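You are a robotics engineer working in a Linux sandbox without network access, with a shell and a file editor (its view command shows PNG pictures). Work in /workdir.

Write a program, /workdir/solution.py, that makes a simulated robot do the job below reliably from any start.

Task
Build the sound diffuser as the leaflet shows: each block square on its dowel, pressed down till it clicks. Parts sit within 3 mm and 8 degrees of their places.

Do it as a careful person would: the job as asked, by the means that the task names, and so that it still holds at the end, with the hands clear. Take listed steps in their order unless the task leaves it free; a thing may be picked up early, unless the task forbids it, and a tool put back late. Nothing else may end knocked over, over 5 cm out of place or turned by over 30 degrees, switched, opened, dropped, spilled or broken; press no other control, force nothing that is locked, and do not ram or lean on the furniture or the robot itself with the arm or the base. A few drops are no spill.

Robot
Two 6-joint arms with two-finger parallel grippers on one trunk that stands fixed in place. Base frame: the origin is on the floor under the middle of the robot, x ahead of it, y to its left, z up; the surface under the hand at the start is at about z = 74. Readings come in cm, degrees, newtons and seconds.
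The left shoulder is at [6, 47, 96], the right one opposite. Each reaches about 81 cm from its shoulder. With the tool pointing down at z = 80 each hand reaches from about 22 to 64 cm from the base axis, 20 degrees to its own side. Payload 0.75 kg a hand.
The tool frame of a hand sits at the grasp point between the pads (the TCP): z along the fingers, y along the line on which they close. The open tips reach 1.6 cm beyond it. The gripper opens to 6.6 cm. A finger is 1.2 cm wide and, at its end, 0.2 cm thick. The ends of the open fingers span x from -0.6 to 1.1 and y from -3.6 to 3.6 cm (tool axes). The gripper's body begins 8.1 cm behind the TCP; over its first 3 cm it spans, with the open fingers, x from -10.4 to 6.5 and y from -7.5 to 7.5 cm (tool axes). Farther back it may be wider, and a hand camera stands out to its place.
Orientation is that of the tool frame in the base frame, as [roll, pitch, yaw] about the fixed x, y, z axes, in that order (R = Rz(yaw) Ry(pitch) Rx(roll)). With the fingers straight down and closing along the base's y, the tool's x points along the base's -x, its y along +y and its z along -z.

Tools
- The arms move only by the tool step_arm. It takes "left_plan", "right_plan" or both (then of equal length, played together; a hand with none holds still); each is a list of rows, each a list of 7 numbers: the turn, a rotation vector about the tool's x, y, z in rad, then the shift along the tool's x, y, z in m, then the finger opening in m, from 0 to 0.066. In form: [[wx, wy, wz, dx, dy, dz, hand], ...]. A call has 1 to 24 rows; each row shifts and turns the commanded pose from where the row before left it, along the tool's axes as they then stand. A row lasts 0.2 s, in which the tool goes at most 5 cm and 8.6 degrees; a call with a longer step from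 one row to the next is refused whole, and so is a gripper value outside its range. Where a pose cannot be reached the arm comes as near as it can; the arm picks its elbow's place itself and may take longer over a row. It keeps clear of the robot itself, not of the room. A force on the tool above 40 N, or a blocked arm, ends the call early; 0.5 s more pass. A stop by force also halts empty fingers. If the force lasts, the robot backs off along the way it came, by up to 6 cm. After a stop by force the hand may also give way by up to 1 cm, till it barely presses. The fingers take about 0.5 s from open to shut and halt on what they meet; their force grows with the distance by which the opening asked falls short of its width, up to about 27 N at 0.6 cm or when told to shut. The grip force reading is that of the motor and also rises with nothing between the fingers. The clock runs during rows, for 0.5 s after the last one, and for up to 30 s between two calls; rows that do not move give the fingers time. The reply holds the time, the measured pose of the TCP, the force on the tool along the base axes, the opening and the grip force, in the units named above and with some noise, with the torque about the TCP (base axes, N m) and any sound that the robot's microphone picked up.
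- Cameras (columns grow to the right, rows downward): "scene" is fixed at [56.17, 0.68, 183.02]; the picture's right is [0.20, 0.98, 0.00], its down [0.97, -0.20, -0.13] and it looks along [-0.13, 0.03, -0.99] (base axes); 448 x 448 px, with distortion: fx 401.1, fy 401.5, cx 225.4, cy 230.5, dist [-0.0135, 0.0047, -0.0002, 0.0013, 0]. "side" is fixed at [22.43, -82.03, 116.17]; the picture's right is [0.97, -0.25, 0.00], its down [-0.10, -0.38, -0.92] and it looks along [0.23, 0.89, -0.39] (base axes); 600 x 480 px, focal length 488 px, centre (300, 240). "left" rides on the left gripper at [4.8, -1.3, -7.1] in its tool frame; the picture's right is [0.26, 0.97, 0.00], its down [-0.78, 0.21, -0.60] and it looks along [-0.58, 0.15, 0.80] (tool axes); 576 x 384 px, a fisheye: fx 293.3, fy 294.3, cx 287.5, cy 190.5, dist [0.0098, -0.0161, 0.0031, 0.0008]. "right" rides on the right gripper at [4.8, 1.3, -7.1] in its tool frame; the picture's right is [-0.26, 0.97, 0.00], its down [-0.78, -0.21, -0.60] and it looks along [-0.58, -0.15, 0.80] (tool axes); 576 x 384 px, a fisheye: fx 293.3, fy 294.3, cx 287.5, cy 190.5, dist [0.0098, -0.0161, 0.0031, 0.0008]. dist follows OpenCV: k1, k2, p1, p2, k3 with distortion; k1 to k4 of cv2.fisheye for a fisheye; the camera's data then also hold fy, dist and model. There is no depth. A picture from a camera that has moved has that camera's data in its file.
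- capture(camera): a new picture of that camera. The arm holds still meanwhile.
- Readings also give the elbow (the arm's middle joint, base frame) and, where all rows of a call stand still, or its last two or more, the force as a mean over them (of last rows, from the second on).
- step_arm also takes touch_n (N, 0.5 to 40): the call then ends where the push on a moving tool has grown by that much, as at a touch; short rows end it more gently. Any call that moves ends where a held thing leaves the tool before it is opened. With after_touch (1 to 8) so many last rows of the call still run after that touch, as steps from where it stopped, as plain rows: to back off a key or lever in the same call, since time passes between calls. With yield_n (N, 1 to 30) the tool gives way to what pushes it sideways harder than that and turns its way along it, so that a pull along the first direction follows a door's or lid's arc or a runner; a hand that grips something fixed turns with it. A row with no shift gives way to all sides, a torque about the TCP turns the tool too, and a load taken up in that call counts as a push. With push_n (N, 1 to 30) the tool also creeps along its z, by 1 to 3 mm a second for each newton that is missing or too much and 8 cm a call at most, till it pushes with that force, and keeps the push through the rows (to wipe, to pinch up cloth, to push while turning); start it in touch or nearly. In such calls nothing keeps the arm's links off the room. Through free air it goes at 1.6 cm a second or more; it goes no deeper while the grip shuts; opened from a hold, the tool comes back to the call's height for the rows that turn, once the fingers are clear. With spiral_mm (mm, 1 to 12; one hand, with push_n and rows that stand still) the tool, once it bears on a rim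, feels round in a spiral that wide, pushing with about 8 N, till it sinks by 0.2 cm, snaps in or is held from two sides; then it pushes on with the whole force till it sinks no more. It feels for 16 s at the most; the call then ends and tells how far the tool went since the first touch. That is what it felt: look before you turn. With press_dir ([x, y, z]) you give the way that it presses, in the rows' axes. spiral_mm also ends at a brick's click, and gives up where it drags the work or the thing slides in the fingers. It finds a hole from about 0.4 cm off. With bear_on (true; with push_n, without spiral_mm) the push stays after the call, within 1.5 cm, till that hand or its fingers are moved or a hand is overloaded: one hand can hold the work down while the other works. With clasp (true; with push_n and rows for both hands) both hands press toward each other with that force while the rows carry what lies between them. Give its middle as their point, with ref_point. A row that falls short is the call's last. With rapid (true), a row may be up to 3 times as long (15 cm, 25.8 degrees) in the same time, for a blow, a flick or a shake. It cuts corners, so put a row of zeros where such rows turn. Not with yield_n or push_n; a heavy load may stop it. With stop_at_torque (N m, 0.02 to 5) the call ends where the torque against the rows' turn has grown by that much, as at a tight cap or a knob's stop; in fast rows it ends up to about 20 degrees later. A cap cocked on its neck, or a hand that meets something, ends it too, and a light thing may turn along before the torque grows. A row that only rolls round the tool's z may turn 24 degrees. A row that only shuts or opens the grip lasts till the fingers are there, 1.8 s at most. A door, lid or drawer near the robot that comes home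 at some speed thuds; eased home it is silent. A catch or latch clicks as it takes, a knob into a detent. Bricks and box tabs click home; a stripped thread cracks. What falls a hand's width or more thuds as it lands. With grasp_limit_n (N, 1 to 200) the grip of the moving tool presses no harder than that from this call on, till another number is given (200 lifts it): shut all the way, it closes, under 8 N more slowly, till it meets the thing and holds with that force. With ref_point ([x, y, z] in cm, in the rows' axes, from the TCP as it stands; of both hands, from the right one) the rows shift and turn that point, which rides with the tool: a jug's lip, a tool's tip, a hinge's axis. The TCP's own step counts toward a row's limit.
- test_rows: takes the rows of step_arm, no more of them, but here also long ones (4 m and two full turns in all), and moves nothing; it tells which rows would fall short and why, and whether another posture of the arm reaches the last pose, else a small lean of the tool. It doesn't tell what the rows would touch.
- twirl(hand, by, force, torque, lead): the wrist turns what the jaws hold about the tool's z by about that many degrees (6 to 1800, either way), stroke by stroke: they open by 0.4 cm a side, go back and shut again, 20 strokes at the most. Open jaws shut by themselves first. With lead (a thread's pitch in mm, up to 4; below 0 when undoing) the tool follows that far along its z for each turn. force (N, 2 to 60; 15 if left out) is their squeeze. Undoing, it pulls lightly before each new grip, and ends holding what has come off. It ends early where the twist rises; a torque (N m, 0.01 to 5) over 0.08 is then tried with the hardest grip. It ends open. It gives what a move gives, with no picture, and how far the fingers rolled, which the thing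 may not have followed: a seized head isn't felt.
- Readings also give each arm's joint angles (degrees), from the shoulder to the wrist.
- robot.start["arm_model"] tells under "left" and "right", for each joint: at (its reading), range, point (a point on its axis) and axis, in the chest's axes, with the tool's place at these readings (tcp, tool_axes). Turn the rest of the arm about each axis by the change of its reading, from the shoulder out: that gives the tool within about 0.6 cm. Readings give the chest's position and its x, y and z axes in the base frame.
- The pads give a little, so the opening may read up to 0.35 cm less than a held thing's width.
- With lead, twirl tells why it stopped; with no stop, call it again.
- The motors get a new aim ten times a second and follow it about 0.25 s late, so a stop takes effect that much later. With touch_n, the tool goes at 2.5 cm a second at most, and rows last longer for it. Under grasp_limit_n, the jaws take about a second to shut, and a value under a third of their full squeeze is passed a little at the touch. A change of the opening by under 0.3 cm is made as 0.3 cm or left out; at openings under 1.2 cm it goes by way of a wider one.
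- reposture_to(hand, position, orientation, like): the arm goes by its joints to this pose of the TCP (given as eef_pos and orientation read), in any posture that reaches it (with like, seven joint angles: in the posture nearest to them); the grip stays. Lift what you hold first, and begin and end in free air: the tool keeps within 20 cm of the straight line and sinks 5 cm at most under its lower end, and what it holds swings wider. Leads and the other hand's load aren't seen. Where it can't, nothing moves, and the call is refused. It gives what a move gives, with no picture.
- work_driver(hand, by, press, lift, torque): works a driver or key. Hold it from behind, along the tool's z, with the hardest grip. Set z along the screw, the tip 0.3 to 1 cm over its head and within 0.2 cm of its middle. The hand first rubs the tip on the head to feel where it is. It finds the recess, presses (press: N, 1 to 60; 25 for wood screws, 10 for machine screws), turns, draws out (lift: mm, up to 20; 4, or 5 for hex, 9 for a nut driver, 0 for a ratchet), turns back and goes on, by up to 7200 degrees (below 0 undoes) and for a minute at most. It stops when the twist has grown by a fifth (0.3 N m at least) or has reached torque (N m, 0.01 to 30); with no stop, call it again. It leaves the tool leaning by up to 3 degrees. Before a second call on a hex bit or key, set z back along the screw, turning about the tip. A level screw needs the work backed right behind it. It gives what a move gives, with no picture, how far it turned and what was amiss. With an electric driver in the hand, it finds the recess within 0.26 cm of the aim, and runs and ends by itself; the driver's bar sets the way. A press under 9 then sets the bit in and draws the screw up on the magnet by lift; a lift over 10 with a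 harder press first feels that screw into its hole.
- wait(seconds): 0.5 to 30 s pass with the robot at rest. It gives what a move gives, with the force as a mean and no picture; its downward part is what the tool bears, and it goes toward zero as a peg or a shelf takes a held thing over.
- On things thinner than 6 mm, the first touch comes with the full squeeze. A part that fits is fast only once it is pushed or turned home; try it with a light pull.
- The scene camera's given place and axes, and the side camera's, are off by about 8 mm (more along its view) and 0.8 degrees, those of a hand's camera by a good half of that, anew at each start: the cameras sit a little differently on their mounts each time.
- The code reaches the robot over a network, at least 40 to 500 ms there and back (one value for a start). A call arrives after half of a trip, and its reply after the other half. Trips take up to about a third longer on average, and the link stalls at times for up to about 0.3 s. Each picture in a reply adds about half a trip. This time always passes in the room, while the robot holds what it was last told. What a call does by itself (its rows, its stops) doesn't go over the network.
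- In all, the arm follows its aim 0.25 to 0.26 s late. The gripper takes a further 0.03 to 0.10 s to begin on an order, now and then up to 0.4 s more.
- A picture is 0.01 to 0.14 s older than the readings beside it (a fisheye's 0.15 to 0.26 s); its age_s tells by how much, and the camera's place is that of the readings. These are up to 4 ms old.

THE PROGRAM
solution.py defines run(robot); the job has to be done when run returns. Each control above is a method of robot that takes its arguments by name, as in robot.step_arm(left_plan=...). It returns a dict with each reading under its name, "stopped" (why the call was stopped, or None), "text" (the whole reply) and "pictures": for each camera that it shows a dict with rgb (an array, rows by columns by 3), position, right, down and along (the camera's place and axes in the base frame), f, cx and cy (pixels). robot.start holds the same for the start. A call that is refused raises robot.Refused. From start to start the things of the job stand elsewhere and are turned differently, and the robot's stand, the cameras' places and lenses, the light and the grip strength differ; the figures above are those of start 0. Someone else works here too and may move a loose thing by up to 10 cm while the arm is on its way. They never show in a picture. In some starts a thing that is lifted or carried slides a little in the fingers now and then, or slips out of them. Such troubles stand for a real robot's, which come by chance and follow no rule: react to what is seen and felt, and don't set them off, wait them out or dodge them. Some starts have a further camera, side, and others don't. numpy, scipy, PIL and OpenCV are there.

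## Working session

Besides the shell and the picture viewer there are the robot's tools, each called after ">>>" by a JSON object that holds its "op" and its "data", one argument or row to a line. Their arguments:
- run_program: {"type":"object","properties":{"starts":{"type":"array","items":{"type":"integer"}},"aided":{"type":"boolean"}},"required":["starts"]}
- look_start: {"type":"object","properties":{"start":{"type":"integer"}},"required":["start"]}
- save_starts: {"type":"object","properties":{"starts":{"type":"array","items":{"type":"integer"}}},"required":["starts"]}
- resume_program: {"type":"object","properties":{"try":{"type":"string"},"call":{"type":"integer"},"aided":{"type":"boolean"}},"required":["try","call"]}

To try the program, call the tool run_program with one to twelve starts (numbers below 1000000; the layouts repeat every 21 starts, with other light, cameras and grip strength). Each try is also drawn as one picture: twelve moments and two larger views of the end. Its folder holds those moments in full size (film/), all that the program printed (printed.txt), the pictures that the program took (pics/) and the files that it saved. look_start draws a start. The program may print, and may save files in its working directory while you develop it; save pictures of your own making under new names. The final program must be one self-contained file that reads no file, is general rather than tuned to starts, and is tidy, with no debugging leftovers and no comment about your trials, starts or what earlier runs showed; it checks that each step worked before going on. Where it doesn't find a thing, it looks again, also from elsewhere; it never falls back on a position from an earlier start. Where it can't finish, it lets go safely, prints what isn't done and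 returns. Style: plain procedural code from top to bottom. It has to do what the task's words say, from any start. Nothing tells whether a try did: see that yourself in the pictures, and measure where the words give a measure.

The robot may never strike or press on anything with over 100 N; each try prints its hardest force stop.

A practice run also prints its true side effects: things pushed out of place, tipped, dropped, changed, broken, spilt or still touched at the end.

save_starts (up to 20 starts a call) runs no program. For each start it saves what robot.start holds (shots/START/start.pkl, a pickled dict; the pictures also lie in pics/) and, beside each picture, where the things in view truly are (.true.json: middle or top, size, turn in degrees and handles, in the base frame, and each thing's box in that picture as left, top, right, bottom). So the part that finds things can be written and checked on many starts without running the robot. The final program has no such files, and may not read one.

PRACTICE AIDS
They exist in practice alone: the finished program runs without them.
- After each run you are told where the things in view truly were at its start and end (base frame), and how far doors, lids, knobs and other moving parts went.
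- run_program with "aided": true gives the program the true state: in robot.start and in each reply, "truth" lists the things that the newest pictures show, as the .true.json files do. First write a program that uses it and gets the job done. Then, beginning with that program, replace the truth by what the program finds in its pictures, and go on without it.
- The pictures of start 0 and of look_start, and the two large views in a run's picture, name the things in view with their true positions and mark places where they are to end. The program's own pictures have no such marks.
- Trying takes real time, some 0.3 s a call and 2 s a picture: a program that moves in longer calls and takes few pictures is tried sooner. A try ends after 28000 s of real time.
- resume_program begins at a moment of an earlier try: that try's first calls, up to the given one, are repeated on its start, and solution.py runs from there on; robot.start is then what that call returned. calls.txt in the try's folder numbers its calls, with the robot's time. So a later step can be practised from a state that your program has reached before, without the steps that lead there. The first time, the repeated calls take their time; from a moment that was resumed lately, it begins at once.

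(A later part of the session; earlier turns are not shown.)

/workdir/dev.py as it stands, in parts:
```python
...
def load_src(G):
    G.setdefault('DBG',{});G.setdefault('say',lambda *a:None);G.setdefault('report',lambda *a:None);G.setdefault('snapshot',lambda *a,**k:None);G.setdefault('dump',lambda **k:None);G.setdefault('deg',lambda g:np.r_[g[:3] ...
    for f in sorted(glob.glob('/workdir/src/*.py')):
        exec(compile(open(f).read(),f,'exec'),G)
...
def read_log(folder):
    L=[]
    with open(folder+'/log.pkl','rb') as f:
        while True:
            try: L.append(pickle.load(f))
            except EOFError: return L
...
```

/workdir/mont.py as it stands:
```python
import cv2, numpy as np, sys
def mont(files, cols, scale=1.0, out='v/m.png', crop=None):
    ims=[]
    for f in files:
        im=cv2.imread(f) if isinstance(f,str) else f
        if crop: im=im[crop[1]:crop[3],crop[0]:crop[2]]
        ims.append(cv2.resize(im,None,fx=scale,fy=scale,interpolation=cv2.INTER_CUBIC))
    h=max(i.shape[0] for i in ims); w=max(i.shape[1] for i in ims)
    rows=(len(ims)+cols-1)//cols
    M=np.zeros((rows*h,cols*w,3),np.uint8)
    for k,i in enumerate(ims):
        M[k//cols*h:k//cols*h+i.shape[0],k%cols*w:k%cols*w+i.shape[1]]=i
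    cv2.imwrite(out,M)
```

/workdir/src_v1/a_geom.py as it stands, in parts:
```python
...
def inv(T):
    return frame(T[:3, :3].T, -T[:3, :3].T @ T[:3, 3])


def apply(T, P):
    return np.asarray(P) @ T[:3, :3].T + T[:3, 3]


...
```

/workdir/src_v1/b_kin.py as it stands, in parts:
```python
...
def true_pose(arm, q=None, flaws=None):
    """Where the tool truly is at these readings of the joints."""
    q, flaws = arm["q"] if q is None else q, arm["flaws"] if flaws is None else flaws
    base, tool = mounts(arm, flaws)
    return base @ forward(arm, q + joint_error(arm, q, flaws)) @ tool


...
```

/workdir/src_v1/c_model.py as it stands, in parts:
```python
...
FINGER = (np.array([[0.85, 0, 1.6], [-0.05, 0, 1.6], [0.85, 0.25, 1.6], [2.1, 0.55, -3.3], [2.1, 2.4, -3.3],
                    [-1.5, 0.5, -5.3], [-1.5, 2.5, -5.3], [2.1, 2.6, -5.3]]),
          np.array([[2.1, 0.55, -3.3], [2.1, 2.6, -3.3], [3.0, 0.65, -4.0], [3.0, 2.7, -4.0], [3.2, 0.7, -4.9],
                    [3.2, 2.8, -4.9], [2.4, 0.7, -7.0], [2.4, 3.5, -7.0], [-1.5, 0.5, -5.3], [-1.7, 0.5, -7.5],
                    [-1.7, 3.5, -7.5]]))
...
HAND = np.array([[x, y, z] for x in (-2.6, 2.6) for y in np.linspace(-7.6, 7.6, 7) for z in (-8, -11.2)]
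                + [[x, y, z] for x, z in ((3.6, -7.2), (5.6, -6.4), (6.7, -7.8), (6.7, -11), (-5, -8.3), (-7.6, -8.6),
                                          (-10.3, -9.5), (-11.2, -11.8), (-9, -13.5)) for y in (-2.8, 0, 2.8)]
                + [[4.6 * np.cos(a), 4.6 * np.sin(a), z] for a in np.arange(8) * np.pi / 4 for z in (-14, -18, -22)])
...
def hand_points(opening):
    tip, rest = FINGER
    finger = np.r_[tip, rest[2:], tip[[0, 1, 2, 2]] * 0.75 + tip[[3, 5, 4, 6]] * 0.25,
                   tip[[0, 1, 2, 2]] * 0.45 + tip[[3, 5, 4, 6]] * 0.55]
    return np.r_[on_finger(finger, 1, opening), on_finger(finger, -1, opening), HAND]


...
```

View /workdir/v/a.png

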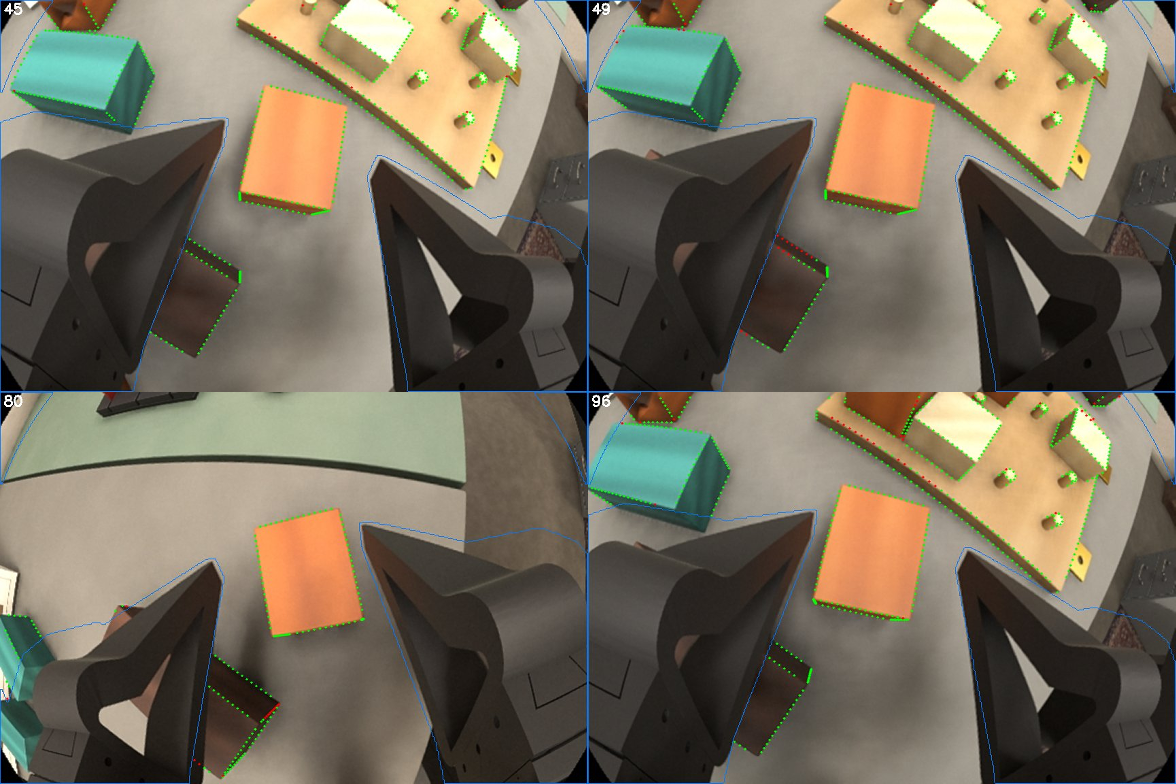

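```bash
cd /workdir; python3 - <<'EOF'
from dev import *
load_src(globals())
from scipy.spatial import ConvexHull
F='runs/013_start108';L=read_log(F)
for i,l in enumerate(L):
    if l['what']=='look' and l['n'] in (45,49,80,96,98):
        x=[x for x in L[i+1:i+5] if x['what']=='follow'][0];a=l['arm'];T=true_pose(a,x['q'])
        for b in l['things']:
            if b['kind']!='brown' or np.linalg.norm((b['T']-T)[:3,3])>14: continue
            g=np.linspace(-1,1,41);S=np.stack(np.meshgrid(g,g,g),-1).reshape(-1,3);S=S[abs(S).max(1)>.99]*b['half'];P=apply(inv(T)@b['T'],S)
            Q=P.copy();Q[:,1]=abs(Q[:,1])-2.8
            for k,piece in enumerate(FINGER):
                E=ConvexHull(piece).equations;d=(Q@E[:,:3].T+E[:,3]).max(1);print(l['n'],k,'dist %.2f'%d.min(),'at',Q[d.argmin()])
            H=apply(inv(b['T'])@T,HAND);d=np.linalg.norm(np.maximum(abs(H)-b['half'],0),axis=1);print('    hand',d.min().round(2),HAND[d.argmin()])
            H=apply(inv(b['T'])@true_pose(a,x['goal']),hand_points(5.6));d=np.linalg.norm(np.maximum(abs(H)-b['half'],0),axis=1);print('    goal pts',d.min().round(2),hand_points(5.6)[d.argmin()])
EOF
```

```text
45 0 dist 1.05 at [-2.06  2.26 -2.89]
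45 1 dist 1.83 at [-3.23 -0.32 -4.17]
    hand 1.82 [-5.  -2.8 -8.3]
    goal pts 0.93 [-0.44 -4.29 -2.19]
49 0 dist 1.10 at [-2.07  2.32 -2.67]
49 1 dist 1.94 at [-3.34 -0.99 -4.13]
    hand 2.04 [-5.  -2.8 -8.3]
    goal pts 0.75 [-0.44 -4.29 -2.19]
80 0 dist 0.79 at [-1.77  2.32 -2.94]
80 1 dist 1.63 at [-3.04  0.29 -4.29]
    hand 3.0 [-2.6  -5.07 -8.  ]
    goal pts 1.01 [-1.5 -5.3 -5.3]
96 0 dist 1.13 at [-2.25  2.53 -3.41]
96 1 dist 1.64 at [-3.06 -0.5  -4.29]
    hand 1.5 [-5.  -2.8 -8.3]
    goal pts 1.0 [-1.5 -5.3 -5.3]
98 0 dist 1.00 at [-2.08  2.4  -3.19]
98 1 dist 1.65 at [-3.06 -0.78 -4.28]
    hand 1.7 [-5.  -2.8 -8.3]
    goal pts 1.0 [-1.5 -5.3 -5.3]
```

```bash
cd /workdir && wc -l src/*.py && cat src/a_geom.py src/b_kin.py src/c_model.py
```

```text
   96 src/a_geom.py
  127 src/b_kin.py
  103 src/c_model.py
  352 src/d_vision.py
  138 src/e_motion.py
  201 src/f_find.py
  270 src/g_map.py
  241 src/h_plan.py
  413 src/i_job.py
 1941 total
import numpy as np
import cv2
from scipy.linalg import block_diag
from scipy.spatial.transform import Rotation

# ---------------------------------------------------------------- geometry (cm, radians)

EX, EY, EZ = np.eye(3)
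RAD = np.pi / 180


def rot(w):
    return cv2.Rodrigues(np.asarray(w, float))[0]


def rotvec(R):
    return Rotation.from_matrix(R).as_rotvec()


def frame(R=None, p=(0, 0, 0)):
    T = np.eye(4)
    if R is not None:
        T[:3, :3] = R
    T[:3, 3] = p
    return T


def inv(T):
    return frame(T[:3, :3].T, -T[:3, :3].T @ T[:3, 3])


def apply(T, P):
    return np.asarray(P) @ T[:3, :3].T + T[:3, 3]


def shifted(T, d):
    return frame(T[:3, :3], T[:3, 3] + d)


def nudged(T, d):
    """T shifted by d[:3] and turned by d[3:] about its own origin, both along the outer axes."""
    return frame(rot(d[3:]) @ T[:3, :3], T[:3, 3] + d[:3])


def gap(A, B):
    """The nudge that takes A to B."""
    return np.r_[B[:3, 3] - A[:3, 3], rotvec(B[:3, :3] @ A[:3, :3].T)]


def unit(v):
    return v / (np.linalg.norm(v, axis=-1, keepdims=True) + 1e-12)


def wrap(a, period=2 * np.pi):
    return (a + period / 2) % period - period / 2


def camera_pose(pic):
    R = np.array([pic["right"], pic["down"], pic["along"]], float).T
    u, _, v = np.linalg.svd(R)
    return frame(u @ v, pic["position"])


def project(pic, P):
    """Pixels of points that are given in the camera's frame."""
    x, y, z = P[..., 0], P[..., 1], P[..., 2]
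    k = pic.get("dist", np.zeros(5))
    if pic.get("model") == "fisheye":
        r = np.hypot(x, y) + 1e-12
        t = np.arctan2(r, z)
        t2 = np.minimum(t * t, 2.5)
        s = t * (1 + t2 * (k[0] + t2 * (k[1] + t2 * (k[2] + t2 * k[3])))) / r
        u, v = x * s, y * s
    else:
        z = np.maximum(z, 1e-3)
        x, y = x / z, y / z
        r2 = np.minimum(x * x + y * y, 2.0)
        s = 1 + r2 * (k[0] + r2 * (k[1] + r2 * k[4]))
        u = x * s + 2 * k[2] * x * y + k[3] * (r2 + 2 * x * x)
        v = y * s + 2 * k[3] * x * y + k[2] * (r2 + 2 * y * y)
    return np.stack([pic["f"] * u + pic["cx"], pic.get("fy", pic["f"]) * v + pic["cy"]], -1)


def rays(pic, uv):
    """Unit rays in the camera's frame through these pixels."""
    c = np.array([pic["cx"], pic["cy"]])
    f = np.array([pic["f"], pic.get("fy", pic["f"])])
    m = (uv - c) / f
    for _ in range(5):
        if pic.get("model") == "fisheye":
            t = np.linalg.norm(m, axis=-1, keepdims=True) + 1e-12
            d = np.concatenate([m / t * np.sin(t), np.cos(t)], -1)
        else:
            d = unit(np.concatenate([m, np.ones_like(m[..., :1])], -1))
        m = m + (uv - project(pic, d)) / f
    return d


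# ---------------------------------------------------------------- arm kinematics

HANDS = ("left", "right")


def rz(a):
    c, s, o = np.cos(a), np.sin(a), np.zeros_like(a)
    return np.stack([c, -s, o, s, c, o, o, o, o + 1], -1).reshape(np.shape(a) + (3, 3))


def ry(a):
    c, s, o = np.cos(a), np.sin(a), np.zeros_like(a)
    return np.stack([c, o, s, o, o + 1, o, -s, o, c], -1).reshape(np.shape(a) + (3, 3))


def frames(R, p):
    T = np.zeros(np.broadcast_shapes(np.shape(R)[:-2], np.shape(p)[:-1]) + (4, 4))
    T[..., :3, :3], T[..., :3, 3], T[..., 3, 3] = R, p, 1
    return T


def learn_arm(start, hand):
    m = start["arm_model"][hand]
    p = np.array(m["point"], float)
    upper = p[3] - p[1]
    moving = [0, 1, 3, 4, 5, 6]
    return {
        "name": hand,
        "sign": np.sign(m["axis"][0][2]),
        "shoulder": p[1] + start["chest position"],
        "upper": np.linalg.norm(upper),
        "crook": np.arctan2(np.hypot(*upper[:2]), upper[2]) - m["at"][1] * RAD,
        "fore": np.linalg.norm(p[5] - p[3]),
        "hand": np.linalg.norm(np.array(m["tcp"]) - p[5]),
        "range": np.array(m["range"], float)[moving] * RAD,
    }


def links(arm, q):
    """Elbow, wrist and tool frame for joint angles q (any number of sets)."""
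    q = np.asarray(q, float)
    s = arm["sign"]
    base = rz(s * q[..., 0])
    elbow = arm["shoulder"] + arm["upper"] * (base @ ry(q[..., 1] + arm["crook"]))[..., 2]
    fore = base @ ry(q[..., 1] + q[..., 2])
    wrist = elbow + arm["fore"] * fore[..., 2]
    R = fore @ rz(s * q[..., 3]) @ ry(q[..., 4]) @ rz(s * q[..., 5])
    return elbow, wrist, frames(R, wrist + arm["hand"] * R[..., 2])


def forward(arm, q):
    return links(arm, q)[2]


def inverse(arm, T):
    """Joint angles for tool frames T (elbow up, wrist bent down); the arm is straight where T is too far."""
    s, a, b = arm["sign"], arm["upper"], arm["fore"]
    w = T[..., :3, 3] - arm["hand"] * T[..., :3, 2] - arm["shoulder"]
    d = np.linalg.norm(w, axis=-1)
    dd = np.clip(d, 5, a + b - 0.01)
    aim = np.arctan2(np.hypot(w[..., 0], w[..., 1]), w[..., 2])
    up = aim - np.arccos((a * a + dd * dd - b * b) / (2 * a * dd))
    fore = aim + np.arccos((b * b + dd * dd - a * a) / (2 * b * dd))
    swing = np.arctan2(w[..., 1], w[..., 0])
    M = np.swapaxes(rz(swing) @ ry(fore), -1, -2) @ T[..., :3, :3]
    q = np.stack([s * swing, up - arm["crook"], fore - up + arm["crook"],
                  s * np.arctan2(M[..., 1, 2], M[..., 0, 2]),
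                  np.arccos(np.clip(M[..., 2, 2], -1, 1)),
                  s * np.arctan2(M[..., 2, 1], -M[..., 2, 0])], -1)
    return q


def read_pose(reply, hand):
    R = Rotation.from_euler("xyz", reply[hand + "_orientation"], degrees=True).as_matrix()
    return frame(R, reply[hand + "_eef_pos"])


def pointing(p, heading=0.0, tilt=0.0, roll=0.0):
    """Tool frame at p whose fingers lean from straight down toward the heading; the camera trails them."""
    return frames(rz(np.asarray(heading, float)) @ ry(np.pi - np.asarray(tilt, float))
                  @ rz(np.asarray(roll, float)), p)


def jacobian(arm, q):
    T = forward(arm, q)
    return np.array([gap(T, U) for U in forward(arm, q + 1e-5 * np.eye(6))]).T / 1e-5


# The readings miss the true pose by: joint offsets, sag, play, a shift of the arm's base, one of the tool
# and a rest that holds only near one posture. These are their spreads.
FLAWS = np.r_[np.r_[np.full(6, 2.5), 1, 0.3, 0.4, 2, 2, 2, np.full(6, 0.2)] * RAD,
              0.3, 0.3, 0.6, np.full(3, 0.3 * RAD), np.repeat([0.15, 0.5 * RAD, 0.08, 0.25 * RAD], 3)]


def joint_error(arm, q, flaws):
    elbow, wrist, T = links(arm, q + 1e-5 * np.r_[np.zeros((1, 6)), np.eye(6)])
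    energy = 0.08 * elbow[:, 2] + 0.07 * wrist[:, 2] + 0.08 * (T[:, 2, 3] - 10 * T[:, 2, 2] - T[:, 2, 0])
    return flaws[:6] + flaws[6:12] * (energy[1:] - energy[0]) / 1e-5 + flaws[12:18] * arm["sense"]


def mounts(arm, flaws):
    base = nudged(frame(None, arm["shoulder"]), flaws[18:24]) @ frame(None, -arm["shoulder"])
    return base, nudged(np.eye(4), flaws[24:30] + flaws[30:])


def true_pose(arm, q=None, flaws=None):
    """Where the tool truly is at these readings of the joints."""
    q, flaws = arm["q"] if q is None else q, arm["flaws"] if flaws is None else flaws
    base, tool = mounts(arm, flaws)
    return base @ forward(arm, q + joint_error(arm, q, flaws)) @ tool


def joints_for(arm, T, near=None):
    """The readings at which the tool truly is at T; for many T, the error is taken near one posture."""
    base, tool = mounts(arm, arm["flaws"])
    q = inverse(arm, inv(base) @ T @ inv(tool))
    return q - joint_error(arm, q - arm["flaws"][:6] if near is None else near, arm["flaws"])


def room(arm, q):
    """How far (degrees) a posture is from the joints' ends, a straight elbow and a straight wrist."""
    ends = np.minimum(q - arm["range"][:, 0], arm["range"][:, 1] - q).min(-1) - 2 * RAD
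    elbow = q[..., 2] + min(0, arm["flaws"][2]) - arm["crook"] - 14 * RAD
    wrist = q[..., 4] + min(0, arm["flaws"][4]) - 14 * RAD
    return np.minimum(ends, np.minimum(elbow, wrist)) / RAD


# ---------------------------------------------------------------- the things of the job

SIDE = 4.0
LENGTH = {"cream": 2.5, "orange": 5.0, "teal": 7.5, "brown": 10.0}
BOARD_SIDE, BOARD_THICK, PITCH = 19.0, 1.2, 4.2
DOWEL_RADIUS, DOWEL_HEIGHT = 0.38, 1.3
TABLE = 74.0

# The leaflet's view from above, hangers at the top; its steps go from the lowest blocks to the tallest.
PLAN = (("teal", "cream", "brown", "orange"),
        ("orange", "brown", None, "teal"),
        ("brown", "orange", "teal", "cream"),
        ("cream", "teal", "cream", "orange"))
CELLS = [(r, c) for r in range(4) for c in range(4) if PLAN[r][c]]

# The leaflet leans on its stand; its seven figures: across, up, half width, half height.
LEAFLET_HALF, LEAFLET_LEAN = np.array([0.1, 21.2, 15.1]), 30 * RAD
FIGURES = ((15.3, 18.8, 3.8, 3.3), (5.2, 18.8, 3.8, 3.3), (-4.9, 18.8, 3.8, 3.3), (-15.1, 18.4, 3.6, 3.3),
           (15.2, 5.3, 3.6, 3.3), (2.5, 6.7, 4.8, 4.5), (-12.6, 5.8, 4.6, 4.5))

RIDGES = np.array([(i, i + d) for d in (1, 2, 4) for i in range(8) if not i & d])

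# One finger as two convex pieces: tool x, distance outward from its pad, tool z.
FINGER = (np.array([[0.85, 0, 1.6], [-0.05, 0, 1.6], [0.85, 0.25, 1.6], [2.1, 0.55, -3.3], [2.1, 2.4, -3.3],
                    [-1.5, 0.5, -5.3], [-1.5, 2.5, -5.3], [2.1, 2.6, -5.3]]),
          np.array([[2.1, 0.55, -3.3], [2.1, 2.6, -3.3], [3.0, 0.65, -4.0], [3.0, 2.7, -4.0], [3.2, 0.7, -4.9],
                    [3.2, 2.8, -4.9], [2.4, 0.7, -7.0], [2.4, 3.5, -7.0], [-1.5, 0.5, -5.3], [-1.7, 0.5, -7.5],
                    [-1.7, 3.5, -7.5]]))
TIP, PAD = np.array([0.85, 0.05, 1.6]), np.array([0.35, 0, 0.8])

# Points on the rest of the hand: rail, camera, the bracket opposite it, and wrist.
HAND = np.array([[x, y, z] for x in (-2.6, 2.6) for y in np.linspace(-7.6, 7.6, 7) for z in (-8, -11.2)]
                + [[x, y, z] for x, z in ((3.6, -7.2), (5.6, -6.4), (6.7, -7.8), (6.7, -11), (-5, -8.3), (-7.6, -8.6),
                                          (-10.3, -9.5), (-11.2, -11.8), (-9, -13.5)) for y in (-2.8, 0, 2.8)]
                + [[4.6 * np.cos(a), 4.6 * np.sin(a), z] for a in np.arange(8) * np.pi / 4 for z in (-14, -18, -22)])


def make_block(kind, T):
    """A block's frame sits at its middle, with z from its hole to its top."""
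    return {"kind": kind, "T": T, "half": np.array([SIDE, SIDE, LENGTH[kind]]) / 2}


def make_board(T):
    """The board's frame sits at the middle of its plate, with x toward the hangers."""
    return {"kind": "board", "T": T, "half": np.array([BOARD_SIDE, BOARD_SIDE, BOARD_THICK]) / 2}


def dowel_foot(cell):
    return np.array([(1.5 - cell[0]) * PITCH, (1.5 - cell[1]) * PITCH, BOARD_THICK / 2])


def seat_pose(board, cell, yaw=0.0):
    """Where a block's frame belongs when the block is home on this cell's dowel."""
    return board["T"] @ frame(rz(yaw), dowel_foot(cell) + EZ * LENGTH[PLAN[cell[0]][cell[1]]] / 2)


def resting(kind, posture):
    """A block's frame over the origin when it stands, lies or stands on its head."""
    height = SIDE / 2 if posture == "lies" else LENGTH[kind] / 2
    return frame(ry({"stands": 0.0, "lies": np.pi / 2, "inverted": np.pi}[posture]), EZ * (TABLE + height))


def on_leaflet(across, up):
    return frame(ry(LEAFLET_LEAN), EZ * TABLE) @ frame(None, [0, across, up])


def corners(body):
    return apply(body["T"], CORNERS * body["half"])


def outline(body):
    """Points along all edges of a box."""
    ends, share = corners(body)[RIDGES], np.linspace(0, 1, 5)[:, None, None]
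    return (ends[:, 0] * share + ends[:, 1] * (1 - share)).reshape(-1, 3)


def hand_points(opening):
    tip, rest = FINGER
    finger = np.r_[tip, rest[2:], tip[[0, 1, 2, 2]] * 0.75 + tip[[3, 5, 4, 6]] * 0.25,
                   tip[[0, 1, 2, 2]] * 0.45 + tip[[3, 5, 4, 6]] * 0.55]
    return np.r_[on_finger(finger, 1, opening), on_finger(finger, -1, opening), HAND]


def on_finger(points, side, opening):
    return (points + [0, opening / 2, 0]) * [1, side, 1]


def cast(origin, dirs, bodies):
    """Distance along each ray to the first body or the table, and that body's index (-1: none)."""
    with np.errstate(divide="ignore", invalid="ignore"):
        best = np.where(dirs[:, 2] < -1e-3, (TABLE - origin[2]) / dirs[:, 2], 1e4) + 0.3
        index = np.full(len(dirs), -1)
        for i, b in enumerate(bodies):
            R = b["T"][:3, :3]
            o, d = (origin - b["T"][:3, 3]) @ R, dirs @ R
            t1, t2 = (-b["half"] - o) / d, (b["half"] - o) / d
            near, far = np.minimum(t1, t2).max(1), np.maximum(t1, t2).min(1)
            hit = (near < far) & (near > 0) & (near < best)
            best[hit], index[hit] = near[hit], i
    return np.where(index < 0, best - 0.3, best), index
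```

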